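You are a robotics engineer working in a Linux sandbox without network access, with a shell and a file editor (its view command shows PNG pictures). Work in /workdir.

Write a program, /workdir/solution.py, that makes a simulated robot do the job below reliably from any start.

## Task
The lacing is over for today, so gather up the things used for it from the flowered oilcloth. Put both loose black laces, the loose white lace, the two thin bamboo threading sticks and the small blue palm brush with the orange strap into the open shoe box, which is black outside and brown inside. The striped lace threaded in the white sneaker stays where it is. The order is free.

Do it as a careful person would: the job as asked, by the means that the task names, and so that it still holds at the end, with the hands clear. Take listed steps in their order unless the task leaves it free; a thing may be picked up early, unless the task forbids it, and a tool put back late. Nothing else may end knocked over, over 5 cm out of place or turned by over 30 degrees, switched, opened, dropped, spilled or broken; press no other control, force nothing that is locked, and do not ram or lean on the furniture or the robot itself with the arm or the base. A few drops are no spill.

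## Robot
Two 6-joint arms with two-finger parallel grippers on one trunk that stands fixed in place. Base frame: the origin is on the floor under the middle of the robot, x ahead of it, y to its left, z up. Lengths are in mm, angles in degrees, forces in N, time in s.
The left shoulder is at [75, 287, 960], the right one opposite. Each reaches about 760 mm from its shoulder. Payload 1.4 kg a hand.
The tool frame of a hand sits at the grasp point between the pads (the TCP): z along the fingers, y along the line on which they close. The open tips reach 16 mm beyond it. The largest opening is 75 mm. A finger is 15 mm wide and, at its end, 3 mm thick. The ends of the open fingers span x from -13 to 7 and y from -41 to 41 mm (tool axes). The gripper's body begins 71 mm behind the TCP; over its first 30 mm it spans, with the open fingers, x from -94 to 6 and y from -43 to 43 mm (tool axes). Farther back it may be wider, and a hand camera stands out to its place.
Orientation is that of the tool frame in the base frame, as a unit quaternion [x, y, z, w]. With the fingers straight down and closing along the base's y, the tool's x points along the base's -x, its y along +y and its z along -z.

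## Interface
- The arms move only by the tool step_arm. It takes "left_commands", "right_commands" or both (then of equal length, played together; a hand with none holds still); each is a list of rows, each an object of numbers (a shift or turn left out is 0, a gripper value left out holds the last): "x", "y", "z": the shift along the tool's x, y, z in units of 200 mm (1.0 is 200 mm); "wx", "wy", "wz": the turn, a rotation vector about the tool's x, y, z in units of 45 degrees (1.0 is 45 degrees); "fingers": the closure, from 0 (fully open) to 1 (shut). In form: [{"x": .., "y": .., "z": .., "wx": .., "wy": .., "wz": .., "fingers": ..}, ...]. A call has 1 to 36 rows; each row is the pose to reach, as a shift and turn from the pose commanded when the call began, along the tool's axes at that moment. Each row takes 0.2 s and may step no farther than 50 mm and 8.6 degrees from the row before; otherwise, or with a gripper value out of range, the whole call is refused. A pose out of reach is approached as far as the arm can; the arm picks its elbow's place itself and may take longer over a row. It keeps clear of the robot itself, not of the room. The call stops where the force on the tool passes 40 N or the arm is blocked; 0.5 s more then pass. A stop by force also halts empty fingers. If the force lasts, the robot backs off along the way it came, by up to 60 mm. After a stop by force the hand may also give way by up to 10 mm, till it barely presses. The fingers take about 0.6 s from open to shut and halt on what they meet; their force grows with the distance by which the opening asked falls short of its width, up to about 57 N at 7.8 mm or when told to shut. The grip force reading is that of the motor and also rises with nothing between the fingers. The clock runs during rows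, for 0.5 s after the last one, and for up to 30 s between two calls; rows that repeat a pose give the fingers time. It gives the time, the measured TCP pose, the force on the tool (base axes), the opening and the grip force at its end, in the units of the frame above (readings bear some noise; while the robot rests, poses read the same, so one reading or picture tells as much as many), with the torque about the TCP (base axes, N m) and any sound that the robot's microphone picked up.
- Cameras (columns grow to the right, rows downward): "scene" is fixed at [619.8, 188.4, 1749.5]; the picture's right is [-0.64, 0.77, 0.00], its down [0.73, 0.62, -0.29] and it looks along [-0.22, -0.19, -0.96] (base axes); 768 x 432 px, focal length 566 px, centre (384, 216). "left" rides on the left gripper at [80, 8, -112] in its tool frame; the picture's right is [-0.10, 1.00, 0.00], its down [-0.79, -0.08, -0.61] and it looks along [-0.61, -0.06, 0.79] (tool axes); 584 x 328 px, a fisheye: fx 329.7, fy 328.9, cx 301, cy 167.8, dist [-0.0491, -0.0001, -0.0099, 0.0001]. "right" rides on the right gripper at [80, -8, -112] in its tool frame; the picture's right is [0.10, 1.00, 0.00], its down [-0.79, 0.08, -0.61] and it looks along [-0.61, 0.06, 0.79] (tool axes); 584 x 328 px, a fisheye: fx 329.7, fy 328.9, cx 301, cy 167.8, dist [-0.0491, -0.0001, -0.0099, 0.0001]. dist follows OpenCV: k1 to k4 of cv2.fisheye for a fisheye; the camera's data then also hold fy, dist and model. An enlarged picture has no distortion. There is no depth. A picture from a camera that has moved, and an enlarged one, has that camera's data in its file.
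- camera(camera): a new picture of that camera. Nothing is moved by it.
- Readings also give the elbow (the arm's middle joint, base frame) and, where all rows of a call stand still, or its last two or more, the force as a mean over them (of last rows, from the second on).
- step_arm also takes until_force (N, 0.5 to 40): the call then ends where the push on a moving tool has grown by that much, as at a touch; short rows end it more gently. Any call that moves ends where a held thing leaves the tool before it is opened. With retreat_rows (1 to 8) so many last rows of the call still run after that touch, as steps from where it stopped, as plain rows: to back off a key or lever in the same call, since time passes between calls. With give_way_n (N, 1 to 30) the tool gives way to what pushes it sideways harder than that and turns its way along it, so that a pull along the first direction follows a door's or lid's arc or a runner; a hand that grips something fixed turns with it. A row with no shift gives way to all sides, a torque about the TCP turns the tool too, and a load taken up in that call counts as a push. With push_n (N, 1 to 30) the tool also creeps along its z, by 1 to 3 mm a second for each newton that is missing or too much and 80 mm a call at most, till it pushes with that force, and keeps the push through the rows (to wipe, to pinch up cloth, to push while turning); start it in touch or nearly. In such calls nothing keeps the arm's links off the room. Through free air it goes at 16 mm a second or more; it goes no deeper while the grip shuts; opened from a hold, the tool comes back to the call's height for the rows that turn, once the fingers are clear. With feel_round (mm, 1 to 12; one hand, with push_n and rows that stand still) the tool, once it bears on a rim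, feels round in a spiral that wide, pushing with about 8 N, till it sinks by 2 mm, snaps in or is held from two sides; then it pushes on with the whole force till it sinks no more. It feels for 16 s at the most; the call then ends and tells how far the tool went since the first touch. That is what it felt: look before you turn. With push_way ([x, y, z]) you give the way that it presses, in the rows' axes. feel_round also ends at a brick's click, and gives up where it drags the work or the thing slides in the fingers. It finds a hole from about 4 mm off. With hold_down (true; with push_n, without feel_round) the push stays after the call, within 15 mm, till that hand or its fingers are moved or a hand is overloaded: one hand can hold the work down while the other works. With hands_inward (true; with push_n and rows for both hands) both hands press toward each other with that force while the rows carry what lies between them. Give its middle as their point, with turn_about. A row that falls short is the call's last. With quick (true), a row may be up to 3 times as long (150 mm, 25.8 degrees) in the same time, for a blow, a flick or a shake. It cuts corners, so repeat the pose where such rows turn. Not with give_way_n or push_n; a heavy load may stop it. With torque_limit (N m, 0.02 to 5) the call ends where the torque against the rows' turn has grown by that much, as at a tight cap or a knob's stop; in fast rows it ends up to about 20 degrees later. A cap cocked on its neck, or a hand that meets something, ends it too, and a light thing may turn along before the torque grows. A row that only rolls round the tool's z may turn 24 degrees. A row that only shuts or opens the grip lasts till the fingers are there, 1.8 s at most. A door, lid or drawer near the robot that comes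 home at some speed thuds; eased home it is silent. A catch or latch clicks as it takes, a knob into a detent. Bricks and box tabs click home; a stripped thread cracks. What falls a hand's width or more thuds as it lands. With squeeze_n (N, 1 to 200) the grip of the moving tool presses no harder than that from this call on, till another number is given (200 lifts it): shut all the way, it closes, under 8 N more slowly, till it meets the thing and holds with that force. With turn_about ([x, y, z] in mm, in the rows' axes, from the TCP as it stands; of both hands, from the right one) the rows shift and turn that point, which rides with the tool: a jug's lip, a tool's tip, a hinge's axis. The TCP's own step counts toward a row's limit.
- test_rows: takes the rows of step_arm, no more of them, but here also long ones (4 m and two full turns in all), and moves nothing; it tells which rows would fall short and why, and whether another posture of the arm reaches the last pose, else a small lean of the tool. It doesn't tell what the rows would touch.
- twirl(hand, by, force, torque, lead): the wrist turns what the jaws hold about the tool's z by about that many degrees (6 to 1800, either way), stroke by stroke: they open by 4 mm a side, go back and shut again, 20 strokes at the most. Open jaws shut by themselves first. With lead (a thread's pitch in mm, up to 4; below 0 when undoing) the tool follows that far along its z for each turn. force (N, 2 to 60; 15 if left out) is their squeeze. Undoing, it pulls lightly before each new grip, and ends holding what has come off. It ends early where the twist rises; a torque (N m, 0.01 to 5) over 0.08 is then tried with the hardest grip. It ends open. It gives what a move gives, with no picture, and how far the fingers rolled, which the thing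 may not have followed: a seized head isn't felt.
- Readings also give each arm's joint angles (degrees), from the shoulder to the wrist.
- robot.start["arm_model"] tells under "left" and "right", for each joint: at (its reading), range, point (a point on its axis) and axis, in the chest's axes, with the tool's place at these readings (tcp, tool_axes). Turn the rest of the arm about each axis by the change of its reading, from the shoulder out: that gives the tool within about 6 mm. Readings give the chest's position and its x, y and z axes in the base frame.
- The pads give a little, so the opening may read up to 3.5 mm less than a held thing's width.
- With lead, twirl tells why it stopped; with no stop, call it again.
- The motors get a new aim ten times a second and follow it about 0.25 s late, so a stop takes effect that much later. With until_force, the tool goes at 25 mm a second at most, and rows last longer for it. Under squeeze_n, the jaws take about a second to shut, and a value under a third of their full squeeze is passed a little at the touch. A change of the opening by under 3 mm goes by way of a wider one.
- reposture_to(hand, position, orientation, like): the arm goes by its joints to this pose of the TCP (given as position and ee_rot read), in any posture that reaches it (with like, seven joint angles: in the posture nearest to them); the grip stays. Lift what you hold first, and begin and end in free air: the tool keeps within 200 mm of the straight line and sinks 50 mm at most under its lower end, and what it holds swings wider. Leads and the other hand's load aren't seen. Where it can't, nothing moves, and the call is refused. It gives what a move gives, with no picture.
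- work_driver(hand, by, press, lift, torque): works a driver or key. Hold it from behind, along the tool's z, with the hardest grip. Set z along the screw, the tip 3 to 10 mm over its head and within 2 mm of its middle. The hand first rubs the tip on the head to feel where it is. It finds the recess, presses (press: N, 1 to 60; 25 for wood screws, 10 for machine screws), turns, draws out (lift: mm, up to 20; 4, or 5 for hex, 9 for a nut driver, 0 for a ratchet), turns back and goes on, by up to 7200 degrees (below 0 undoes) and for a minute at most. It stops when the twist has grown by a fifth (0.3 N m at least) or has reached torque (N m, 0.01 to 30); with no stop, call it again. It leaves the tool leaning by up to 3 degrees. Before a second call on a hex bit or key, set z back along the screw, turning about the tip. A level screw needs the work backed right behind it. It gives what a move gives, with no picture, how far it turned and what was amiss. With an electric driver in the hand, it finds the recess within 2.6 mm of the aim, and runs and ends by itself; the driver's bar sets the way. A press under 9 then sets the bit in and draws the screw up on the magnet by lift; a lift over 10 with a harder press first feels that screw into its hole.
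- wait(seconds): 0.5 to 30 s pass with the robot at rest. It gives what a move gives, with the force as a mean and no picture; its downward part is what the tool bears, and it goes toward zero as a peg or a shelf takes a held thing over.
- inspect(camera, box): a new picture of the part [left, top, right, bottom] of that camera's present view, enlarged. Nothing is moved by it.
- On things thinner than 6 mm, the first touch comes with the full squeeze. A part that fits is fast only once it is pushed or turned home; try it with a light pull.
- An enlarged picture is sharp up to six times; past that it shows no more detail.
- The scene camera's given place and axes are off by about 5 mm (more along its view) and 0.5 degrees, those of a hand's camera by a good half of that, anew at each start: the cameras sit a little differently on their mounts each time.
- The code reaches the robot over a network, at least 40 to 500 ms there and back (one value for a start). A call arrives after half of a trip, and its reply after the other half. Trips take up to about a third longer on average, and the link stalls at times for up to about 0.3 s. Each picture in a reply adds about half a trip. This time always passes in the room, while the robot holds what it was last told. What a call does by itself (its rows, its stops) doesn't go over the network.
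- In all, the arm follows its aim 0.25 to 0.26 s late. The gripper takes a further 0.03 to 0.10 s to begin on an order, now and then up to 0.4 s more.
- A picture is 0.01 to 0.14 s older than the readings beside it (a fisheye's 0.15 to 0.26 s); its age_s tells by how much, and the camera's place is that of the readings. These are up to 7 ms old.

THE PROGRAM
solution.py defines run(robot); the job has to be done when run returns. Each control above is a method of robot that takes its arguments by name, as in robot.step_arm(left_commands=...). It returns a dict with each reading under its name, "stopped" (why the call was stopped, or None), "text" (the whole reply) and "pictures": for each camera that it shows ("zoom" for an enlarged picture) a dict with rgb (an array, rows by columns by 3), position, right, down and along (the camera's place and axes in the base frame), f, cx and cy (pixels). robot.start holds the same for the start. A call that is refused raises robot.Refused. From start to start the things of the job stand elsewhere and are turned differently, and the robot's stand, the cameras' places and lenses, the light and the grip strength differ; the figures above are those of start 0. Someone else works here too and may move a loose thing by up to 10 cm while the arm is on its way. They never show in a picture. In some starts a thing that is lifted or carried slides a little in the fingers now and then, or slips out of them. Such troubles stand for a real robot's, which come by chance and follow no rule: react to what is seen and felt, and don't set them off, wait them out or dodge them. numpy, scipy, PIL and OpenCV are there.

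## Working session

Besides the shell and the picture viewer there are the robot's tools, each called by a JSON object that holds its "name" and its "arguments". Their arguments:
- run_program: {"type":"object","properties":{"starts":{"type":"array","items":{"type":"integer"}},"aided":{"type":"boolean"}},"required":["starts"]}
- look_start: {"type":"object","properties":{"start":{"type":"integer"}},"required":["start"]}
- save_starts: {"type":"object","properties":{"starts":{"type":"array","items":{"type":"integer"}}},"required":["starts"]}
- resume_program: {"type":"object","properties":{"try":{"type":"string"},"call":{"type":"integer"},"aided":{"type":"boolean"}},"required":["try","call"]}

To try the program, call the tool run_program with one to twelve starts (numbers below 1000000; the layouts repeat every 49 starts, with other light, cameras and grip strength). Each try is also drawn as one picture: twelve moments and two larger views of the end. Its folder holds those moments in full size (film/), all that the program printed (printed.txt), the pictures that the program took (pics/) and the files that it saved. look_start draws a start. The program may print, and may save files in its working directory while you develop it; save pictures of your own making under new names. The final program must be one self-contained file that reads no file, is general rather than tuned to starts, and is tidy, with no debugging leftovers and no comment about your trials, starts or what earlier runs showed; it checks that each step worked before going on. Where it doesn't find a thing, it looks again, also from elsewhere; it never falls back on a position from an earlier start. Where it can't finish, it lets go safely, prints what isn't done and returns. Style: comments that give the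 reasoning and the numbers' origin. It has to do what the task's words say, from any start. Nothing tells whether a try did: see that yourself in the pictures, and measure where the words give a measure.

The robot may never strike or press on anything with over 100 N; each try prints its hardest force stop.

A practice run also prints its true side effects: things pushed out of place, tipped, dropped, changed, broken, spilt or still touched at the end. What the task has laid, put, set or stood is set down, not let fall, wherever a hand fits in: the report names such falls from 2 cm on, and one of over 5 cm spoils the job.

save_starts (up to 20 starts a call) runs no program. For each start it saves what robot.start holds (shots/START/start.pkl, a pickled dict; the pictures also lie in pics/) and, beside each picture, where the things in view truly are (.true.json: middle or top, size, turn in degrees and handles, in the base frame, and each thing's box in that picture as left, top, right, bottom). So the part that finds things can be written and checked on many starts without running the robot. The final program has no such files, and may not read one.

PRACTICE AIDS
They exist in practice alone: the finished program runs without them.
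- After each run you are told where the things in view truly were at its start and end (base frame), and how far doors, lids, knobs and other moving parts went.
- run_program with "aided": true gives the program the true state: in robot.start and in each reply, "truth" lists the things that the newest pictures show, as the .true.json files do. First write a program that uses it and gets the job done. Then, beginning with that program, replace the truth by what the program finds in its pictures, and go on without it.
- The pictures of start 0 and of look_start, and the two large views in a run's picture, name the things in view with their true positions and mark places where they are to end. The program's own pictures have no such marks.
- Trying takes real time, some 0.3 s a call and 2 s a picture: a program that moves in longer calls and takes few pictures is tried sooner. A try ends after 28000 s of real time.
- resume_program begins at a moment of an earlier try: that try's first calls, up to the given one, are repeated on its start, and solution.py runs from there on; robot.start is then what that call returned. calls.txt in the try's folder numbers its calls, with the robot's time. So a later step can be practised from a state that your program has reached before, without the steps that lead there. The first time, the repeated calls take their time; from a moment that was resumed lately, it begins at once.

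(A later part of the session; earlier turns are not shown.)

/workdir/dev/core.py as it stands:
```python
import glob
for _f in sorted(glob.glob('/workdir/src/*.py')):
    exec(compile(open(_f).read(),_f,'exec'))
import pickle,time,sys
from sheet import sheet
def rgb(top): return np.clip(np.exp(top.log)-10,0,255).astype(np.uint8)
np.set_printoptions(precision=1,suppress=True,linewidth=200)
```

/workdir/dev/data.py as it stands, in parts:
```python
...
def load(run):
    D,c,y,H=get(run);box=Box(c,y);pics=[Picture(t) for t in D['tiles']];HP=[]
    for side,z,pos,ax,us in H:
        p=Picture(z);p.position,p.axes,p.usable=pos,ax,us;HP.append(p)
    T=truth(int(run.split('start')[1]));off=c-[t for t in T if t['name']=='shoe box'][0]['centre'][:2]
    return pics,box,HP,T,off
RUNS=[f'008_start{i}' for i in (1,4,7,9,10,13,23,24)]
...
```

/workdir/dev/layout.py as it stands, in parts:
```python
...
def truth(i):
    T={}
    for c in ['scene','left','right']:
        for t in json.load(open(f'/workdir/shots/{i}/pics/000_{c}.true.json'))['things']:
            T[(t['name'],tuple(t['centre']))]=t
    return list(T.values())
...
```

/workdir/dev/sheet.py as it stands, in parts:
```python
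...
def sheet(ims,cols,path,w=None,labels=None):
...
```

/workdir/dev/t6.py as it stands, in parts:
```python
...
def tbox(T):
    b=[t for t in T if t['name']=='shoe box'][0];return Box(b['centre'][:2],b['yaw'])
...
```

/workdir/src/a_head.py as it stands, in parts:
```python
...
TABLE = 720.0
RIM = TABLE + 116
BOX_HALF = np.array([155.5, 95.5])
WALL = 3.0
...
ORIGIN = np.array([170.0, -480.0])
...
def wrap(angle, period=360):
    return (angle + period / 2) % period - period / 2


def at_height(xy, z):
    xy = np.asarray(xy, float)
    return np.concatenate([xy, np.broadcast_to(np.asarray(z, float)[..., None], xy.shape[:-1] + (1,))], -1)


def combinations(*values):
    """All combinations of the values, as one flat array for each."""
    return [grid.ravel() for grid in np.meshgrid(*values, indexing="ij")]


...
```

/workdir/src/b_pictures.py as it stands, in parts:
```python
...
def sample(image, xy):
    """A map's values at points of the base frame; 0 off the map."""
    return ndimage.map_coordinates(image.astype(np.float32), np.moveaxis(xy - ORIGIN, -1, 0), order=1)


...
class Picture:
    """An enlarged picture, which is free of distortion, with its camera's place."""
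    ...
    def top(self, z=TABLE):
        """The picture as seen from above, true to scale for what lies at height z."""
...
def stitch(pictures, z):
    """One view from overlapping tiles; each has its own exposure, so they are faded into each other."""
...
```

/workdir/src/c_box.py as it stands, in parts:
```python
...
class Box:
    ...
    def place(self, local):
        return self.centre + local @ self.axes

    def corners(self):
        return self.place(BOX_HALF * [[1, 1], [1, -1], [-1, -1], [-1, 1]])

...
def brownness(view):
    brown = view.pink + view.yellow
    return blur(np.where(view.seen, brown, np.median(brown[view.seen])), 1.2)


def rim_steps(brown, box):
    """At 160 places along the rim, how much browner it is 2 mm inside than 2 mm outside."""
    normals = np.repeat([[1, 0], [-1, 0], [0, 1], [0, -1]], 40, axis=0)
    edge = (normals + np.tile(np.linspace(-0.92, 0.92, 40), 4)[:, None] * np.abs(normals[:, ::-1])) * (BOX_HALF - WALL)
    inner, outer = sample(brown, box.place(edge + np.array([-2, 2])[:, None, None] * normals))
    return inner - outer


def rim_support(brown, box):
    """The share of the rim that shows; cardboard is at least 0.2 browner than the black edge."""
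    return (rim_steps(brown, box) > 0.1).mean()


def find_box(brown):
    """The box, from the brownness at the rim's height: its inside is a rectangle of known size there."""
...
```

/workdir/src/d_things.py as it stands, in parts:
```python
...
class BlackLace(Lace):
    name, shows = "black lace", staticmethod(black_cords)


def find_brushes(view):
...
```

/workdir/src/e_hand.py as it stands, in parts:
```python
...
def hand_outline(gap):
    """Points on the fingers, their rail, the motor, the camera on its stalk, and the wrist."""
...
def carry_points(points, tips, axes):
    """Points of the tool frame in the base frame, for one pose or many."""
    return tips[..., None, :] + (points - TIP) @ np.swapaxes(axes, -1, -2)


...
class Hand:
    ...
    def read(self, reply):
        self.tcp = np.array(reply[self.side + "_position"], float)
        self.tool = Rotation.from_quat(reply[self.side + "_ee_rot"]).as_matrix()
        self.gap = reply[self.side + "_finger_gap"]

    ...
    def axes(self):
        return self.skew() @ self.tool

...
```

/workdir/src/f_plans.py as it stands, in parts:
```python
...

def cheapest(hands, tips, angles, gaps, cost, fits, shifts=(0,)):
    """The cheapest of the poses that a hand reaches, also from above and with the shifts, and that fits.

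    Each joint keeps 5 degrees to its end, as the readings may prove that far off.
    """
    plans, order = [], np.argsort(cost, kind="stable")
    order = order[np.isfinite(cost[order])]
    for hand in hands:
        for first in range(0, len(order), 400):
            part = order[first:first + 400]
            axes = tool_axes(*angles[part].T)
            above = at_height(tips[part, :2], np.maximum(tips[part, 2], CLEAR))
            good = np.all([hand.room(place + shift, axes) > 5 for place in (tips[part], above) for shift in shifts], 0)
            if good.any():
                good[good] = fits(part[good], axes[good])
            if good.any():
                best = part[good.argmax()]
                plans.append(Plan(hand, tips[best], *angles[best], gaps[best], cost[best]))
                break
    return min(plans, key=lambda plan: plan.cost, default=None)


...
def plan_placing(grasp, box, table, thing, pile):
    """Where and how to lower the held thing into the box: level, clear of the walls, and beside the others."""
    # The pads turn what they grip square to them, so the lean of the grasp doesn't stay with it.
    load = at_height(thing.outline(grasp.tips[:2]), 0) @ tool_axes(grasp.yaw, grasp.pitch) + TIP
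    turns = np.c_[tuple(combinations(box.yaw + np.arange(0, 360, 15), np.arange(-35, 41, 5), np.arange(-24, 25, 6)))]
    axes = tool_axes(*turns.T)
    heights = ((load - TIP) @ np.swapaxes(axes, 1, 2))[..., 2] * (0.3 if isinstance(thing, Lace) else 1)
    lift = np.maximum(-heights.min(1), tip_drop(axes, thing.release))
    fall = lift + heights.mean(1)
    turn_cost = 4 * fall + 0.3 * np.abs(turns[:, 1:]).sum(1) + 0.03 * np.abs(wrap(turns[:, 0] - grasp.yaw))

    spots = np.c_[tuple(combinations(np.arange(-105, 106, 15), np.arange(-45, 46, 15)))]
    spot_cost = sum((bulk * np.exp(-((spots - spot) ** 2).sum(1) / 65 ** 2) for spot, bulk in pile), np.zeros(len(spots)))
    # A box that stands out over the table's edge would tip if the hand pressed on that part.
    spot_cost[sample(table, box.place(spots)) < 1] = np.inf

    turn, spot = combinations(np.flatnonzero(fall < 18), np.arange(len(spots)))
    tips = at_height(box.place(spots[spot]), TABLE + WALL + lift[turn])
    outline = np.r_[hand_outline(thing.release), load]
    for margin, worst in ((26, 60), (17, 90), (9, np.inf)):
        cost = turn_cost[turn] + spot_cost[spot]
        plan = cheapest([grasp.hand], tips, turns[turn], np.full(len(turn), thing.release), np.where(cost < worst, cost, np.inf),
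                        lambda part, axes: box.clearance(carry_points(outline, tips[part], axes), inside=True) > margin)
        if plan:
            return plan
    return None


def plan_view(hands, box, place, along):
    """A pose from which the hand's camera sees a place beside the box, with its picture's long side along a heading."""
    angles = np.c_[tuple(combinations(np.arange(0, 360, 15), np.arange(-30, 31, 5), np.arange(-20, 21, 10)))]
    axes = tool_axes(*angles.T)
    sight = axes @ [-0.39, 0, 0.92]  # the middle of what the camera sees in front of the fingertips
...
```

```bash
    eye = at_height(place, TABLE) - 340 * sight
    tips = eye + axes @ (TIP - CAMERA)
    cost = np.degrees(np.arccos(-sight[:, 2])) + 15 * np.abs(heading(angles[:, 0] - along)[:, 0])
    # The line of sight must pass the rim, a third of the way up, no nearer to the box than its foot is.
    past = box.outside(place + (eye[:, :2] - place) / 3) > np.clip(box.outside(place), 25, 60)
    cost[~past | (tips[:, 2] < TRAVEL) | (sight[:, 2] > -0.8)] = np.inf
    return cheapest(hands, tips, angles, np.full(len(cost), OPENING), cost, lambda part, axes: True)

EOF
cat > src/g_job.py <<'EOF'

# ---------------------------------------------------------------- the job

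class Job:
    # The laces go first, as a finger that comes down for another thing could catch one. The sticks go last,
    # when there is room to draw them away from the box.
    KINDS = {WhiteLace: (1, find_white_laces), Brush: (1, find_brushes),
             BlackLace: (2, find_black_laces), Stick: (2, find_sticks)}

    def __init__(self, robot):
        self.robot = robot
        self.hands = [Hand(robot, side) for side in ("left", "right")]
        self.missing = {kind: count for kind, (count, _) in self.KINDS.items()}
        self.box = self.cloth = self.table = self.sneaker = self.pattern = self.eye = None
        self.things = []
        self.pile = []  # for each thing set down: its place in the box's own axes, and its bulk

    # ---- looking

    def scene_tiles(self):
        """The work area in pictures enlarged 2.8 times, which gives 1.5 pixels a millimetre."""
        scene = Picture(self.robot.start["pictures"]["scene"])
        rows, columns = scene.usable.shape
        area = hull_mask(scene.project(at_height([[220, -420], [220, 420], [800, 420], [800, -420]], TABLE)), (rows, columns))
        corners = zip(*combinations(np.linspace(0, columns - 272, 3).astype(int), np.linspace(0, rows - 153, 3).astype(int)))
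        boxes = [[int(left), int(top), int(left) + 272, int(top) + 153] for left, top in corners
                 if area[top:top + 153, left:left + 272].mean() > 0.03]
        return [Picture(self.robot.inspect(camera="scene", box=box)["pictures"]["zoom"]) for box in boxes]

    def adopt(self, box):
        """The box looks the same when turned half round; the pile's places need it to keep its heading."""
        self.box = Box(box.centre, self.box.yaw + wrap(box.yaw - self.box.yaw, 180)) if self.box else box

    def survey(self):
        """With both arms out of the way, map the cloth and find the box and what lies outside it."""
        for hand in self.hands:
            hand.park()
        tiles = self.scene_tiles()
        box = find_box(brownness(stitch(tiles, RIM)))
        if box is None:
            raise Setback("the shoe box is not in sight")
        self.adopt(box)
        self.eye = tiles[0].position
        view = stitch(tiles, TABLE).without(box.hides(self.eye))
        self.pattern = view.pattern()
        if self.cloth is None:
            self.cloth = find_cloth(view, box)
            self.table = grow(self.cloth, -30)
            self.sneaker = find_sneaker(view.without(~self.cloth))
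        self.things = self.find_things(tiles)

    def find_things(self, pictures):
        hidden = self.box.hides(pictures[0].position) | self.sneaker | ~grow(self.cloth, 40)
        things = []
        for kind, (_, find) in self.KINDS.items():
            view = stitch(pictures, TABLE + kind.height).without(hidden)
            # The gaps between the white lace's strands are dark lines too.
            for coil in (thing for thing in things if kind is BlackLace and isinstance(thing, WhiteLace)):
                view = view.without(grow(coil.mask, 10))
            things += [thing for thing in find(view) if sample(self.cloth, thing.middle[None])[0] > 0]
        note('  things', [(t.name, t.middle, len(t.points), bool(t.whole), round(getattr(t,'length',0)), round(float(getattr(t,'score',0)),2)) for t in things])
        return things

    def look(self, hand):
        """A picture from the hand, and whether its place on the map could be found from it."""
        picture = hand.picture()
        error = locate(picture, hand.tcp, hand.error, self.pattern, self.box)
        if error is not None:
            hand.error = error
        note('  located', error, 'tips', hand.tips)
        return picture, error is not None

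    def box_has_moved(self):
        """Look for the box past the arm, and take its new place if that fits clearly better than the old."""
        brown = brownness(Picture(self.robot.camera(camera="scene")["pictures"]["scene"]).top(RIM))
        box, support = find_box(brown), rim_support(brown, self.box)
        note('  box', support, box and (rim_support(brown, box), box.centre - self.box.centre))
        if box is None or rim_support(brown, box) < support + 0.2:
            return False
        self.adopt(box)
        return True

    def look_closely(self, place, along):
        """The things that a hand's camera sees round this place."""
        plan = plan_view(self.hands, self.box, place, along)
        note('  view', place, along, plan and vars(plan))
        if plan is None:
            return []
        self.take_turn(plan.hand, OPENING)
        plan.hand.travel(plan.tips, plan.axes)
        picture, located = self.look(plan.hand)
        return self.find_things([picture]) if located else []

    def search(self, kind):
        """Look with the hands where a part of it showed, then along the walls, the most hidden first."""
        places = [(thing.middle, thing.yaw) for thing in self.things if isinstance(thing, kind)]
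        along, across = BOX_HALF + 25
        walls = [(self.box.place(np.array([x, side * across])), self.box.yaw) for side in (-1, 1) for x in (-80, 80)]
        walls += [(self.box.place(np.array([side * along, 0])), self.box.yaw + 90) for side in (-1, 1)]
        hidden = blur(self.box.hides(self.eye), 20)
        places += sorted(walls, key=lambda wall: -sample(hidden, wall[0][None])[0])
        for place, heading_there in places:
            if sample(grow(self.cloth, 30), place[None])[0] < 1:
                continue
            found = [thing for thing in self.look_closely(place, heading_there) if isinstance(thing, kind)]
            best = max(found, key=lambda thing: (thing.whole, len(thing.points)), default=None)
            if best and not best.whole:
                found = [thing for thing in self.look_closely(best.middle, best.yaw) if isinstance(thing, kind)]
                best = max(found, key=lambda thing: (thing.whole, len(thing.points)), default=None)
            if best and (best.whole or best.length > 90):
                return best
        return None

    def next_thing(self):
        """What is to be fetched next; None if nothing more is found outside the box."""
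        for kind in self.KINDS:
            seen = [thing for thing in self.things if isinstance(thing, kind) and thing.whole]
            if seen:
                self.missing[kind] = max(self.missing[kind], 1)
                return min(seen, key=lambda thing: thing.middle[0])
            found = self.missing[kind] and self.search(kind)
            if found:
                return found
        return None

    # ---- handling

    def take_turn(self, hand, gap):
        """Only one arm is over the table at a time."""
        for other in self.hands:
            if other is not hand:
                other.park()
        hand.rise(TRAVEL)
        hand.closure = 1 - gap / OPENING

    def come_down(self, plan, thing, aside=0.0):
        """Bring the fingertips onto the cloth, locating the hand and checking the thing's place on the way.

        Until the last 14 mm the hand keeps aside by the given shift.
        """
        hand, place = plan.hand, plan.tips[:2] + aside
        self.take_turn(hand, plan.gap)
        hand.travel(*hand.eased(at_height(place, TRAVEL), plan.axes))
        for height in (CLEAR, CLEAR + 40, CLEAR + 80):
            if self.look(hand)[1]:
                break
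            hand.move(hand.eased(at_height(place, height), plan.axes))
        else:
            raise Setback(f"the {hand.side} hand's camera does not find the cloth's print")
        hand.settle(at_height(place, CLEAR - 10), plan.axes, within=2.5)
        if self.box_has_moved():
            raise Setback("the box has been moved")
        floor = TABLE + tip_drop(plan.axes, plan.gap)
        for height in (90, 50):
            hand.settle(at_height(place, floor + height), plan.axes, within=4)
            picture, _ = self.look(hand)
            if not thing.lies_in(picture.top(TABLE + thing.height).without(self.box.hides(picture.position))):
                raise Setback(f"the {thing.name} has been moved")
        hand.settle(at_height(place, floor + 18), plan.axes, within=4)
        hand.settle(*plan.at(floor + 14), within=1.5)
        touched = hand.sink(24)
        note('  down', touched, hand.tips, plan.tips, hand.lowest())
        if not touched or hand.lowest() > TABLE + 13:
            raise Setback(f"the fingers did not reach the cloth beside the {thing.name}")

    def rake(self, thing):
        plan, shift = plan_rake(self.hands, self.box, self.table, thing)
        note('  rake', plan and vars(plan), shift)
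        if plan is None:
            raise Setback(f"no hand can get at the {thing.name}")
        # Passing the rim, the tips stay 18 mm from the wall.
        aside = max(18 - self.box.outside(plan.tips[:2]), 0) * shift / np.linalg.norm(shift)
        self.come_down(plan, thing, aside)
        hand = plan.hand
        # 3 mm more keep the tips down while the joints' friction shifts; slowly, so that a stick doesn't roll on.
        hand.play(hand.path(hand.aim, (hand.aim[0] + at_height(shift, -3), hand.aim[1]), 5))
        hand.move((hand.tips + at_height(-4 * shift / np.linalg.norm(shift), 40), hand.axes), step=15)

    def holds(self, hand, thing):
        return hand.closure == 1 and thing.held[0] < hand.gap < thing.held[1]

    def set_down(self, plan, thing):
        """From above its place, lower the held thing until it is borne, and let go."""
        hand = plan.hand
        # 40 mm is above the brush, the tallest thing that may lie there.
        hand.move(plan.at(plan.tips[2] + 40), step=14)
        hand.settle(*plan.at(plan.tips[2] + 34), within=5)
        touched = hand.sink(hand.tips[2] - plan.tips[2] - 3)
        note('  set', touched, hand.tips, plan.tips, hand.gap)
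        hand.open_to(thing.release, squeeze_n=200)
        hand.play([hand.aim] * 3)
        hand.move((hand.tips + 45 * UP, hand.axes), step=12)

    def lower_into_box(self, grasp, thing):
        hand, height = grasp.hand, CLEAR + thing.hang
        for _ in range(3):
            plan = plan_placing(grasp, self.box, self.table, thing, self.pile)
            note('  placing', plan and vars(plan))
            if plan is None:
                break
            hand.travel(*hand.eased(*plan.at(height)), height=height, step=22)
            if self.box_has_moved():
                continue
            hand.move(plan.at(CLEAR), step=14)
            self.look(hand)
            hand.settle(*plan.at(CLEAR - 10), within=4)
            if not self.holds(hand, thing):
                raise Setback(f"the {thing.name} has slipped")
            self.set_down(plan, thing)
            self.missing[type(thing)] -= 1
            self.pile.append(((plan.tips[:2] - self.box.centre) @ self.box.axes.T, thing.bulk))
            hand.rise(CLEAR)
            return
        raise Setback(f"no way was found to lower the {thing.name} into the box")

    def fetch(self, thing):
        others = np.any([other.mask for other in self.things if other is not thing] + [self.sneaker], 0)
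        grips = thing.grips(others)
        grasp = plan_grasp(self.hands, self.box, thing, grips)
        note('FETCH', thing.name, thing.middle, grasp and vars(grasp))
        if grasp is None:
            self.rake(thing)
            return
        hand = grasp.hand
        self.come_down(grasp, thing)
        hand.open_to(0, squeeze_n=thing.squeeze)
        hand.play([hand.aim] * 2)
        try:
            if not self.holds(hand, thing):
                raise Setback(f"the fingers missed the {thing.name}")
            self.lower_into_box(grasp, thing)
        except Setback:
            self.put_back(grasp, thing)
            raise

    def put_back(self, grasp, thing):
        """Whatever is still between the fingers goes back where it lay."""
        hand = grasp.hand
        if hand.tips[2] < TABLE + 25:
            hand.open_to(grasp.gap, squeeze_n=200)
        elif hand.gap > 0.8 and hand.closure == 1:
            hand.travel(*grasp.at(CLEAR), height=CLEAR + thing.hang, step=22)
            self.set_down(grasp, thing)

    def run(self):
        # Six things, and as many tries again for those that are raked, moved or slip.
        for _ in range(18):
            try:
                self.survey()
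                thing = self.next_thing()
                if thing is None:
                    break
                self.fetch(thing)
            except Setback as setback:
                print(f"Trying again: {setback}.")
                note('SETBACK', setback)
        for hand in self.hands:
            hand.park()


def run(robot):
    job = Job(robot)
    job.run()
    undone = [f"{count} x {kind.name}" for kind, count in job.missing.items() if count > 0]
    print("Not put into the box: " + ", ".join(undone) if undone else "All six things are in the box.")
EOF
cd dev && cat > t8.py <<'EOF'
from data import *
from t6 import hands
import core
def note(*a): print(*a)
core.note=note
ims=[]
for run in RUNS:
    pics,box,HP,T,off=load(run);i=int(run.split('start')[1])
    class R: start=pickle.load(open(f'/workdir/shots/{i}/start.pkl','rb'))
    j=Job(R);j.scene_tiles=lambda:pics
    for h in j.hands: h.park=lambda:None
    t=time.time();j.survey();print(run,'survey',round(time.time()-t,1))
    im=rgb(stitch(pics,TABLE)).copy();im[j.sneaker]//=2
    for th in j.things:
        t=time.time();others=np.any([o.mask for o in j.things if o is not th],0);g=plan_grasp(j.hands,j.box,th,th.grips(others));t1=time.time()-t
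        if g is None:
            r,sh=plan_rake(j.hands,j.box,j.table,th);print('  ',th.name,'RAKE',r and (r.hand.side,round(wrap(r.yaw)),r.pitch,r.lean),sh,round(time.time()-t,1));continue
        p=plan_placing(g,j.box,j.table,th,j.pile)
        print('  ',th.name,g.hand.side,round(wrap(g.yaw)),g.pitch,g.lean,g.gap,round(g.cost),'|',p and ((p.tips[:2]-j.box.centre)@j.box.axes.T,round(wrap(p.yaw-j.box.yaw)),p.pitch,p.lean,round(p.cost)),round(t1,1),round(time.time()-t,1))
        if p: j.pile.append(((p.tips[:2]-j.box.centre)@j.box.axes.T,th.bulk))
        px=lambda q:tuple((q-ORIGIN)[::-1].round().astype(int).tolist())
        for s in(-1,1):
            c=g.tips[:2]+s*g.gap/2*heading(g.yaw+90);cv2.line(im,px(c-6*heading(g.yaw)),px(c+6*heading(g.yaw)),(0,160,0),3)
    ims.append(im[30:500,50:910])
sheet(ims,2,'/workdir/v/a.png',w=860)
EOF
python3 t8.py 2>&1 | sed 's/np.float64//g; s/array//g'
```

```text
  things [('white lace', ([ 366.9, -295.1]), 1736, True, 0, 0.0), ('blue palm brush', ([ 537.5, -197.6]), 3561, True, 82, 0.0), ('black lace', ([477.4, 208.9]), 3338, True, 0, 0.0), ('black lace', ([353.5, 221.5]), 2906, True, 0, 0.0), ('bamboo stick', ([ 407.5, -215.8]), 510, True, 168, 0.96)]
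008_start1 survey 3.1
   white lace right -30 0.0 0.0 75.0 20 | (([-30.,  -0.]), 0, (0.0), (0.0), 4) 0.4 4.2
   blue palm brush right -75 0.0 0.0 75.0 10 | (([30.,  0.]), 0, (0.0), (0.0), 8) 0.0 1.9
   black lace left 75 0.0 0.0 75.0 62 | (([-60., -15.]), -180, (15.0), (6.0), 47) 0.4 1.7
   black lace left -30 10.0 0.0 75.0 50 | (([-75.,  -0.]), -180, (25.0), (0.0), 37) 0.3 1.5
   bamboo stick RAKE ('right', 0, (0.0), (30.0)) [  0.1 -48.6] 0.1
  things [('white lace', ([ 369.2, -246.9]), 2044, True, 0, 0.0), ('blue palm brush', ([ 443.4, -289.1]), 3662, True, 85, 0.0), ('black lace', ([475.5, 253.7]), 3299, True, 0, 0.0), ('black lace', ([357.7, 279.6]), 2642, True, 0, 0.0), ('bamboo stick', ([381.5, 177.4]), 346, True, 114, 0.99), ('bamboo stick', ([ 472. , -197.1]), 301, False, 98, 0.92)]
008_start4 survey 3.2
   white lace right -30 0.0 0.0 75.0 22 | None 0.3 0.3
   blue palm brush right 81 0.0 0.0 75.0 0 | None 0.0 0.0
   black lace left 75 0.0 0.0 61.0 60 | None 0.4 0.4
   black lace left -30 0.0 0.0 75.0 39 | None 0.4 0.4
   bamboo stick left 0 0.0 0.0 18.0 0 | None 0.0 0.0
   bamboo stick right -10 0.0 0.0 18.0 0 | None 0.0 0.0
  things [('white lace', ([ 420. , -248.6]), 1653, True, 0, 0.0), ('blue palm brush', ([ 517.5, -216.7]), 3636, True, 83, 0.0), ('black lace', ([529.2, 272.3]), 3526, True, 0, 0.0), ('black lace', ([405.9, 288.7]), 3166, True, 0, 0.0), ('bamboo stick', ([440.5, 169. ]), 355, True, 116, 0.99), ('bamboo stick', ([ 581.2, -118.2]), 517, True, 170, 0.93)]
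008_start7 survey 3.0
   white lace right -30 0.0 0.0 75.0 21 | (([75.,  0.]), -180, (-5.0), (6.0), 23) 0.3 2.7
   blue palm brush right 16 5.0 0.0 75.0 4 | (([ -0., -15.]), -180, (15.0), (6.0), 42) 0.0 1.3
   black lace left 75 0.0 0.0 61.0 65 | (([-75.,  -0.]), -180, (30.0), (0.0), 79) 0.4 2.7
   black lace left -45 0.0 0.0 61.0 40 | (([75.,  0.]), -180, (-5.0), (-6.0), 48) 0.5 1.9
   bamboo stick left -33 30.0 0.0 18.0 21 | (([-60.,  15.]), -180, (30.0), (0.0), 50) 0.0 0.1
   bamboo stick RAKE ('right', 4, (15.0), (30.0)) [  3.2 -46.9] 0.1
  things [('white lace', ([ 413.5, -297.9]), 1820, True, 0, 0.0), ('blue palm brush', ([ 501.6, -344.2]), 3565, True, 83, 0.0), ('black lace', ([526.3, 213. ]), 3125, True, 0, 0.0), ('black lace', ([400.8, 230.4]), 2619, True, 0, 0.0), ('bamboo stick', ([ 412. , -186.3]), 488, True, 160, 0.86), ('bamboo stick', ([379.8, 109.8]), 338, True, 110, 0.92)]
008_start9 survey 2.9
   white lace right -15 0.0 0.0 75.0 27 | (([15., -0.]), -180, (5.0), (0.0), 5) 0.4 3.3
   blue palm brush right 106 0.0 0.0 75.0 0 | (([60., 30.]), -90, (-5.0), (0.0), 19) 0.0 1.1
   black lace left 75 0.0 0.0 61.0 63 | (([-60.,  15.]), -180, (35.0), (-12.0), 69) 0.4 1.7
   black lace left -30 0.0 0.0 75.0 41 | (([-75.,  15.]), 165, (40.0), (-6.0), 52) 0.3 1.4
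   bamboo stick right 11 40.0 12.5 18.0 72 | (([-45., -15.]), -165, (40.0), (0.0), 45) 0.0 0.3
   bamboo stick left -29 5.0 0.0 18.0 10 | (([-15., -30.]), 45, (-5.0), (12.0), 63) 0.0 0.8
  things [('white lace', ([ 412.4, -256.5]), 1865, True, 0, 0.0), ('blue palm brush', ([ 485.3, -259.6]), 3589, True, 83, 0.0), ('black lace', ([524.4, 255.1]), 3434, True, 0, 0.0), ('black lace', ([400.9, 272.1]), 2934, True, 0, 0.0), ('bamboo stick', ([ 454.1, -154.7]), 515, True, 169, 0.94), ('bamboo stick', ([447.9, 150.3]), 338, True, 110, 0.97)]
008_start10 survey 2.6
   white lace right -15 0.0 0.0 75.0 21 | (([0., 0.]), 0, (15.0), (0.0), 16) 0.3 2.5
   blue palm brush right 96 0.0 0.0 75.0 0 | (([-60., -30.]), 90, (-5.0), (0.0), 19) 0.0 0.9
   black lace left 75 0.0 0.0 75.0 63 | (([ 75., -15.]), 0, (30.0), (-12.0), 69) 0.4 1.8
   black lace left -45 0.0 0.0 61.0 41 | (([60.,  0.]), 0, (35.0), (0.0), 52) 0.3 1.5
   bamboo stick right -5 0.0 10.0 18.0 30 | (([ 0., 30.]), -15, (5.0), (18.0), 57) 0.0 0.3
   bamboo stick left -20 15.0 0.0 18.0 10 | (([ 45., -30.]), 15, (20.0), (-18.0), 60) 0.0 0.4
  things [('white lace', ([ 312.1, -288.4]), 1949, True, 0, 0.0), ('blue palm brush', ([ 414.4, -335.6]), 3607, True, 83, 0.0), ('black lace', ([429.1, 219.2]), 3730, True, 0, 0.0), ('black lace', ([306.3, 231.6]), 3137, True, 0, 0.0)]
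008_start13 survey 3.0
   white lace right -30 0.0 0.0 75.0 20 | (([-30.,  -0.]), 0, (0.0), (0.0), 4) 0.3 3.8
   blue palm brush right 58 0.0 0.0 75.0 0 | (([30.,  0.]), 0, (0.0), (0.0), 4) 0.0 1.7
   black lace left 75 0.0 0.0 75.0 63 | (([-60., -15.]), -180, (15.0), (6.0), 50) 0.4 1.6
   black lace left -45 10.0 0.0 61.0 46 | (([-60.,   0.]), -180, (15.0), (0.0), 33) 0.3 1.2
  things [('white lace', ([ 425.8, -253.9]), 2000, True, 0, 0.0), ('blue palm brush', ([ 562.8, -251.5]), 3523, True, 84, 0.0), ('black lace', ([535.8, 260.2]), 4358, True, 0, 0.0), ('black lace', ([410.8, 271.4]), 3443, True, 0, 0.0), ('bamboo stick', ([389.2, 103.1]), 342, True, 112, 0.81)]
008_start23 survey 3.0
   white lace right -30 0.0 0.0 75.0 26 | (([ 45., -15.]), -15, (40.0), (-6.0), 49) 0.4 3.1
   blue palm brush right -10 15.0 0.0 75.0 10 | (([-30., -15.]), -165, (10.0), (18.0), 63) 0.0 1.4
   black lace left 75 0.0 0.0 75.0 65 | (([15., 15.]), -15, (-15.0), (-6.0), 65) 0.4 3.2
   black lace left -45 0.0 0.0 75.0 45 | (([-75., -15.]), -165, (40.0), (6.0), 82) 0.3 2.3
   bamboo stick left -103 0.0 0.0 18.0 0 | (([ 60., -45.]), 150, (-10.0), (18.0), 61) 0.0 0.8
  things [('white lace', ([ 321.3, -310.3]), 1756, True, 0, 0.0), ('blue palm brush', ([ 563.1, -350. ]), 3873, True, 84, 0.0), ('black lace', ([435.3, 208.6]), 3842, True, 0, 0.0), ('black lace', ([309. , 222.3]), 3149, True, 0, 0.0), ('bamboo stick', ([ 364.8, -221. ]), 500, True, 165, 0.98), ('bamboo stick', ([374.9, 111.1]), 348, True, 114, 0.93), ('bamboo stick', ([ 412.6, -395.6]), 186, False, 60, 0.91)]
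008_start24 survey 2.7
   white lace right -30 0.0 0.0 75.0 22 | (([-30.,  -0.]), 0, (0.0), (0.0), 1) 0.4 3.8
   blue palm brush right 16 15.0 0.0 75.0 10 | (([60.,  0.]), 0, (15.0), (0.0), 12) 0.0 1.7
   black lace left 60 0.0 0.0 75.0 64 | (([-30.,  -0.]), 0, (0.0), (0.0), 18) 0.4 1.5
   black lace left -45 0.0 0.0 61.0 41 | (([-75.,  -0.]), 0, (-5.0), (0.0), 22) 0.3 1.6
   bamboo stick right 0 0.0 0.0 18.0 0 | (([-15.,  15.]), -15, (0.0), (0.0), 33) 0.0 0.1
   bamboo stick left 8 0.0 -2.5 18.0 8 | (([-15.,  15.]), 0, (0.0), (0.0), 33) 0.0 0.1
   bamboo stick right 73 0.0 0.0 18.0 0 | (([ -0., -15.]), 15, (0.0), (0.0), 40) 0.0 0.5
```

View /workdir/v/a.png

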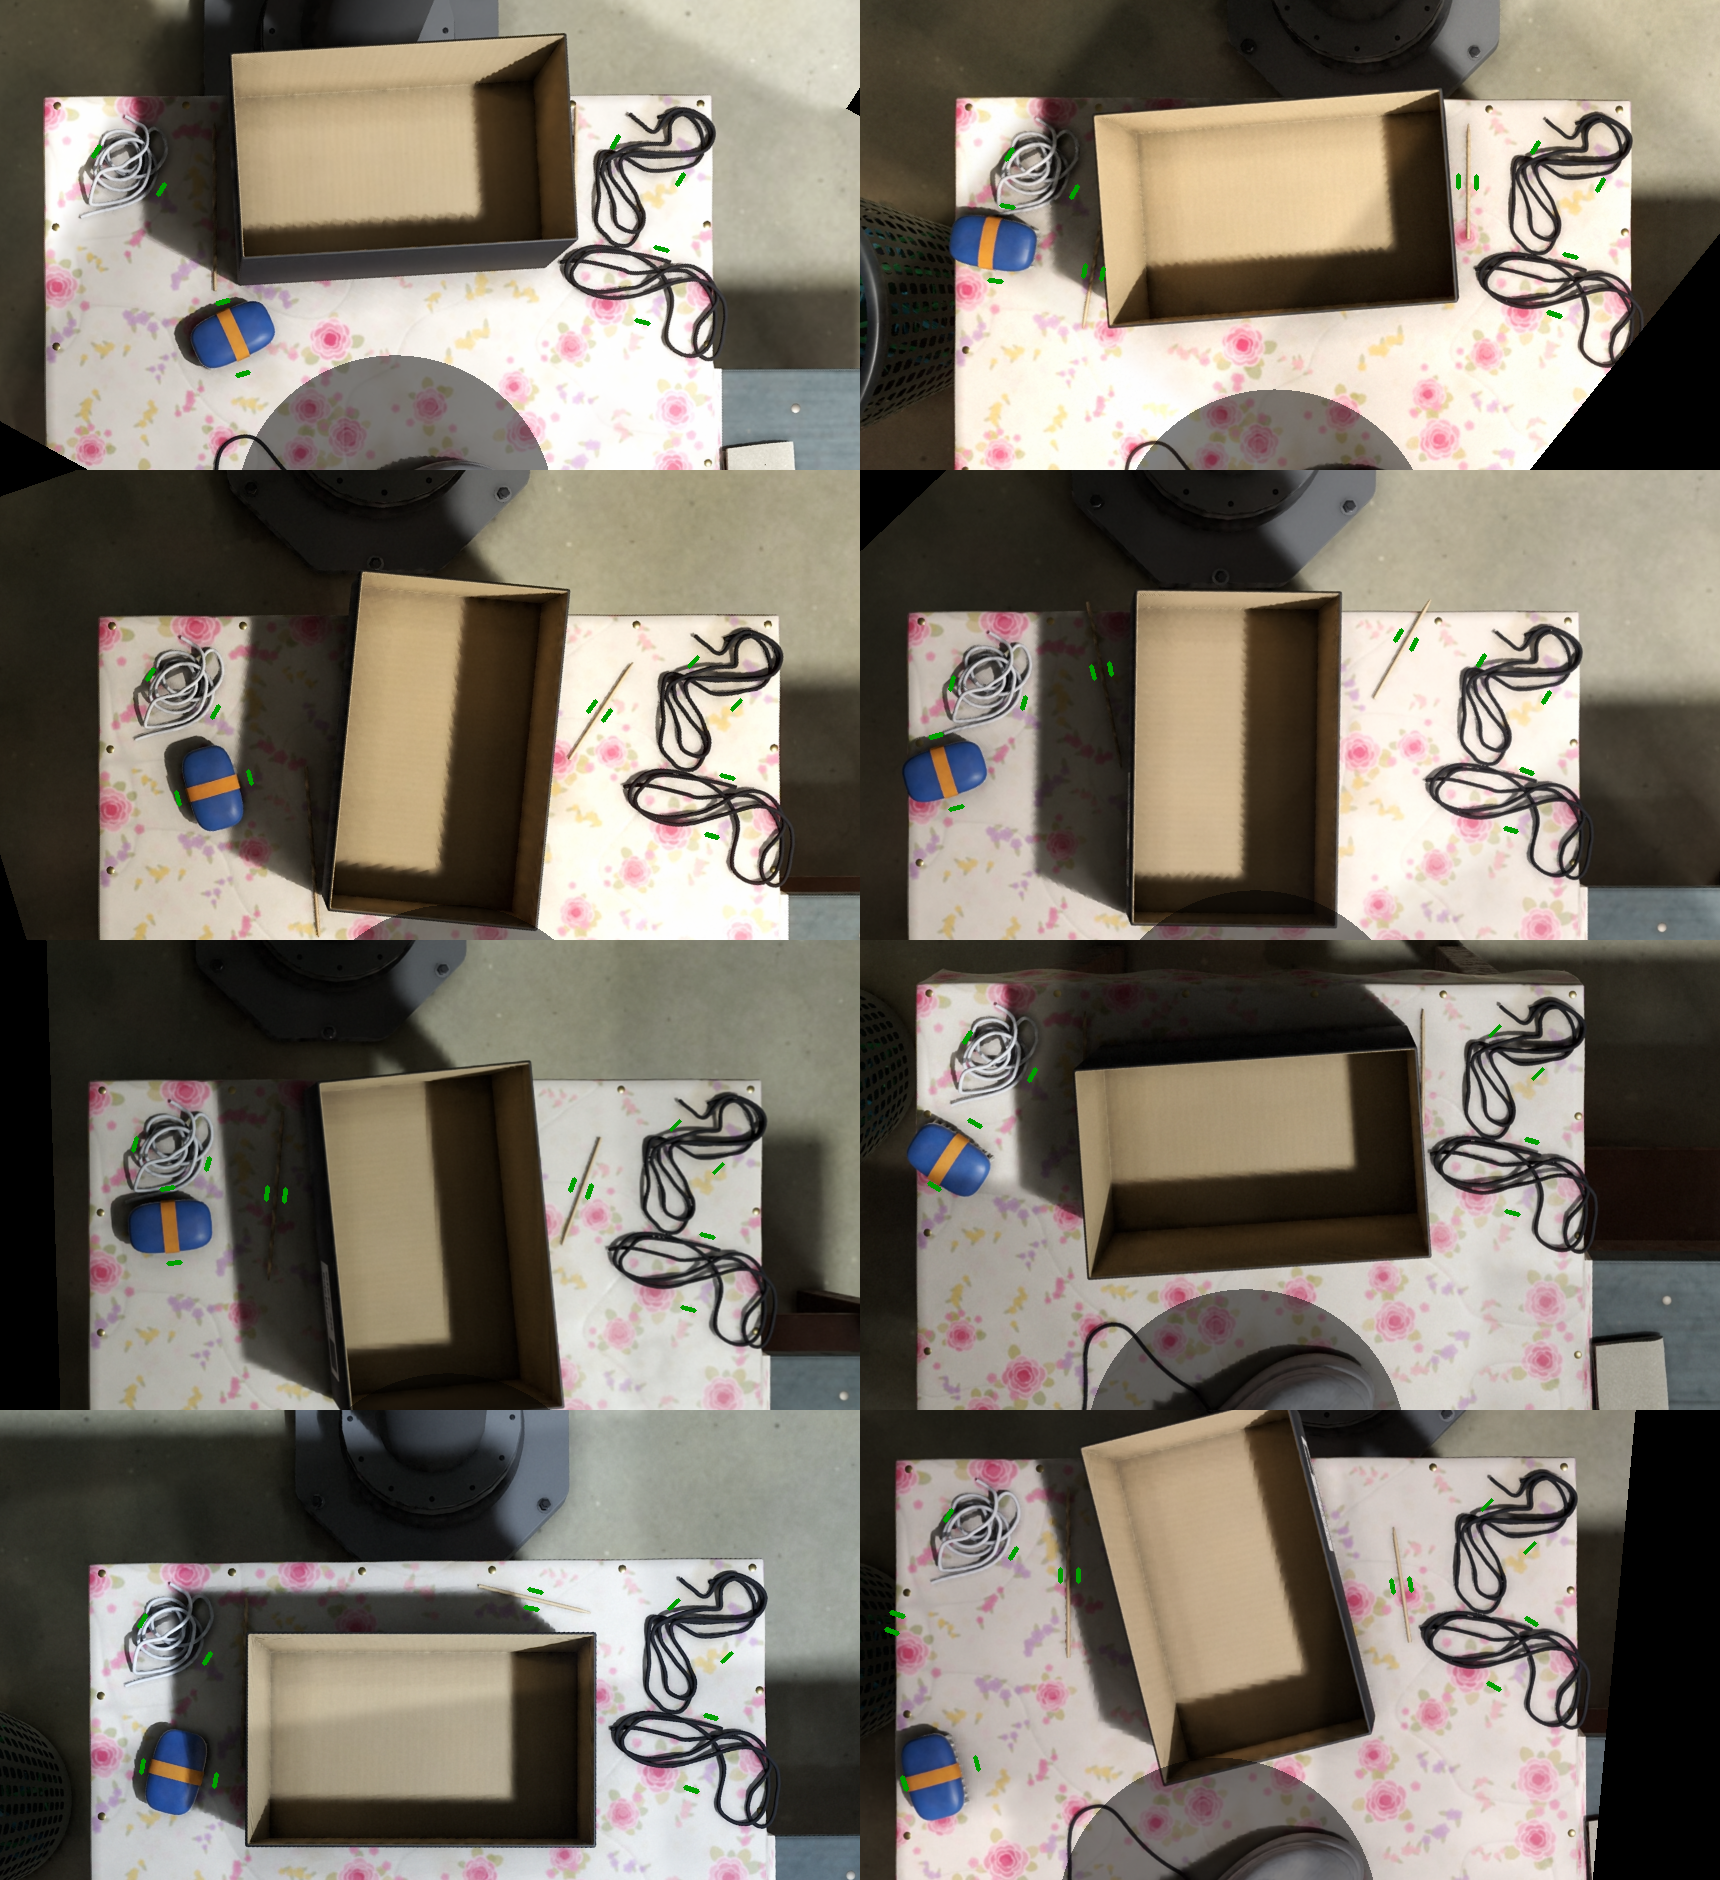

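```bash
cd /workdir && python3 - <<'EOF'
p='src/f_plans.py';s=open(p).read()
a=s.index('    spots = np.c_');b=s.index('def plan_view')
s=s[:a]+'''    spots = np.c_[tuple(combinations(np.arange(-105, 106, 15), np.arange(-48, 49, 8)))]
    spot_cost = sum((bulk * np.exp(-((spots - spot) ** 2).sum(1) / 65 ** 2) for spot, bulk in pile), np.zeros(len(spots)))
    # A box that stands out over the table's edge would tip if the hand pressed on that part.
    spot_cost[sample(table, box.place(spots)) < 1] = np.inf

    # What comes within 12 mm of the rim's height has to keep off the walls: by 8 mm, and better by 24.
    points = carry_points(np.r_[hand_outline(thing.release), load], at_height(np.zeros((len(axes), 2)), lift), axes)
    low = np.where(TABLE + WALL + points[..., 2:] < RIM + 12, points[..., :2] @ box.axes.T, 0)
    extent = np.maximum(low.max(1)[:, None] + spots, -low.min(1)[:, None] - spots)
    clearance = (BOX_HALF - WALL - extent).min(-1)
    turn, spot = np.nonzero((clearance > 8) & (fall < 18)[:, None])
    cost = turn_cost[turn] + spot_cost[spot] + 0.15 * np.maximum(24 - clearance[turn, spot], 0) ** 2
    tips = at_height(box.place(spots[spot]), TABLE + WALL + lift[turn])
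    return cheapest([grasp.hand], tips, turns[turn], np.full(len(turn), thing.release), cost)


'''+s[b:]
s=s.replace("cost, fits, shifts=(0,)):","cost, fits=None, shifts=(0,)):").replace("            if good.any():\n                good[good]","            if fits and good.any():\n                good[good]").replace(", cost, lambda part, axes: True)",", cost)")
s=s.replace("(0.3 if isinstance(thing, Lace) else 1)","(0.1 if isinstance(thing, Lace) else 1)").replace("0.3 * np.abs(turns[:, 1:])","0.5 * np.abs(turns[:, 1:])")
open(p,'w').write(s)
p='src/d_things.py';s=open(p).read()
s=s.replace('''staticmethod(black_cords)
''','''staticmethod(black_cords)
    release = 55.0
''')
open(p,'w').write(s)
EOF
cd dev; python3 - <<'EOF'
from data import *
for run in RUNS:
    pics,box,HP,T,off=load(run);br=brownness(stitch(pics,RIM));b=find_box(br);print(run,box.centre,box.yaw,rim_support(br,box),b.centre,b.yaw,rim_support(br,b))
from t6 import tbox
for i in range(40):
    st=pickle.load(open(f'/workdir/shots/{i}/start.pkl','rb'));br=brownness(Picture(st['pictures']['scene']).top(RIM));b=find_box(br);t=tbox(truth(i))
    print(i,b and (np.round(b.centre-t.centre),round(wrap(b.yaw-t.yaw,180),1),round(rim_support(br,b),2)),end=' | ')
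EOF
```

```text
008_start1 [381.3 -44.4] 93.52240742547158 0.99375 [381.3 -44.4] 93.53208800978067 0.99375
008_start4 [414.5   7.3] 94.51047901961894 0.50625 [ 697.3 -370.5] 179.90762463841156 0.68125
008_start7 [480.1   1.8] 174.40226055833693 0.5875 [480.1   1.8] 174.39131151712206 0.5875
008_start9 [490.5 -68.1] -0.7602477949110972 0.78125 [490.5 -68.1] 179.2446962416328 0.78125
008_start10 [496.2 -18.3] 5.600217889145785 0.9 [496.2 -18.3] 5.626399279783678 0.90625
008_start13 [389.2 -32.4] 93.71690616415724 0.9 [389.3 -32.3] 93.7106369994959 0.90625
008_start23 [534.4  -6.6] 89.90125395627058 0.8625 [534.3  -6.7] 89.85424693585043 0.8625
008_start24 [378.8 -45. ] 14.115029922127377 0.51875 [378.8 -45. ] 14.117554374456592 0.51875
0 (array([5., 2.]), np.float64(0.4), np.float64(0.51)) | 1 (array([-6., -4.]), np.float64(0.1), np.float64(0.89)) | 2 (array([-8., -6.]), np.float64(0.1), np.float64(0.59)) | 3 (array([-14.,  -5.]), np.float64(0.1), np.float64(0.82)) | 4 (array([2., 3.]), np.float64(-0.7), np.float64(0.54)) | 5 (array([-6.,  2.]), np.float64(-0.0), np.float64(0.56)) | 6 (array([  1., -10.]), np.float64(-0.0), np.float64(0.56)) | 7 (array([1., 9.]), np.float64(0.1), np.float64(0.57)) | 8 (array([-4.,  5.]), np.float64(0.1), np.float64(0.51)) | 9 (array([-6.,  4.]), np.float64(-0.0), np.float64(0.55)) | 10 (array([-7., -7.]), np.float64(1.0), np.float64(0.6)) | 11 (array([ 6., -7.]), np.float64(0.7), np.float64(0.52)) | 12 (array([ -8., -17.]), np.float64(-0.8), np.float64(0.96)) | 13 (array([-8.,  5.]), np.float64(0.0), np.float64(0.86)) | 14 (array([-0., -6.]), np.float64(0.1), np.float64(0.5)) | 15 (array([-10.,   6.]), np.float64(0.0), np.float64(0.52)) | 16 (array([-14.,  -3.]), np.float64(-0.3), np.float64(0.52)) | 17 (array([0., 0.]), np.float64(-0.4),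 np.float64(0.58)) | 18 (array([11., 10.]), np.float64(-0.6), np.float64(0.78)) | 19 (array([-0., -7.]), np.float64(0.4), np.float64(0.54)) | 20 (array([-7.,  3.]), np.float64(-0.4), np.float64(0.56)) | 21 (array([-14.,  -1.]), np.float64(-0.8), np.float64(0.51)) | 22 (array([-19.,   4.]), np.float64(0.4), np.float64(0.78)) | 23 (array([ 4., -1.]), np.float64(1.0), np.float64(0.52)) | 24 (array([ 2., -3.]), np.float64(-0.1), np.float64(0.51)) | 25 (array([  6., -11.]), np.float64(0.3), np.float64(0.57)) | 26 (array([-6., 12.]), np.float64(1.0), np.float64(0.63)) | 27 (array([ 5., -7.]), np.float64(-0.3), np.float64(0.68)) | 28 (array([ 6., -5.]), np.float64(-0.1), np.float64(0.5)) | 29 (array([ 4., -6.]), np.float64(0.1), np.float64(0.46)) | 30 (array([ 2., -4.]), np.float64(0.2), np.float64(0.63)) | 31 (array([-2., -4.]), np.float64(-0.0), np.float64(0.52)) | 32 (array([ 4., -1.]), np.float64(0.0), np.float64(0.55)) | 33 (array([-6., -4.]), np.float64(0.4), np.float64(0.67)) | 34 (array([-5., 17.]), np.float64(-0.0), np.float64(0.54)) | 35 (array([3., 6.]), np.float64(-0.7), np.float64(0.58)) | 36 (array([-1.,  3.]), np.float64(0.2), np.float64(0.56)) | 37 (array([11., -1.]), np.float64(0.2), np.float64(0.56)) | 38 (array([-1.,  4.]), np.float64(0.3), np.float64(0.84)) | 39 (array([-6., -4.]), np.float64(0.6), np.float64(0.83)) | 
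```

```bash
cd /workdir/dev; python3 - <<'EOF'
from data import *
ims=[]
for run in ['008_start4','008_start24','008_start7']:
    pics,box,HP,T,off=load(run);v=stitch(pics,RIM);br=brownness(v)
    st=rim_steps(br,box).reshape(4,40);print(run,np.round(np.median(st,1)*100))
    for side,n in enumerate([[1,0],[-1,0],[0,1],[0,-1]]):
        n=np.array(n);prof=[np.median(sample(br,box.place((n+np.linspace(-.8,.8,30)[:,None]*np.abs(n[::-1]))*(BOX_HALF-WALL)+d*n))) for d in range(-10,11,2)]
        lp=[np.median(sample(v.light,box.place((n+np.linspace(-.8,.8,30)[:,None]*np.abs(n[::-1]))*(BOX_HALF-WALL)+d*n))) for d in range(-10,11,2)]
        print('   ',np.round(np.array(prof)*100).astype(int),np.round(np.array(lp)*10).astype(int))
    im=np.dstack([np.clip(br*200+60,0,255).astype(np.uint8)]*3)
    cv2.polylines(im,[(box.corners()-ORIGIN)[:,::-1].astype(np.int32)],True,(255,0,0),1)
    ims+=[rgb(v),im]
sheet(ims,2,'/workdir/v/a.png',w=700)
EOF
```

```text
008_start4 [57.  1.  6. 54.]
    [72 72 72 74 71 37 13 13 13 13 13] [34 34 34 33 32 42 44 51 54 54 54]
    [38 38 38 37 37 36 36 35 28 28 27] [53 53 53 53 53 53 53 40 41 41 41]
    [38 37 36 36 35 34 30 27 26 26 26] [53 53 53 53 53 53 47 38 37 37 37]
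    [71 72 76 81 78 54 23 13 12 12 12] [35 35 35 33 40 43 46 54 54 54 54]
008_start24 [49.  1. 59.  3.]
    [76 77 76 73 67 44 15  9 11 12 12] [41 42 42 42 41 42 46 53 53 53 53]
    [34 33 32 32 31 31 30 27 21 19 21] [51 52 52 52 52 52 52 51 37 34 34]
    [67 67 66 66 66 41  6 -2  2  6  9] [37 37 37 36 36 39 44 40 41 43 50]
    [33 33 32 32 32 31 29 23 19 19 19] [51 51 51 51 51 51 52 43 38 39 39]
008_start7 [ 3. 48.  9. 43.]
    [53 49 46 45 44 43 41 37 36 27 23] [46 50 51 51 51 51 51 49 37 38 38]
    [84 85 84 80 75 55 27 16 15 16 19] [38 39 40 40 40 42 45 53 54 54 54]
    [44 44 45 45 45 44 37 24 16 16 20] [50 50 50 50 50 50 49 32 31 33 34]
    [87 85 83 83 80 70 38 15 11 12 11] [40 40 40 40 40 40 44 52 55 55 55]
```

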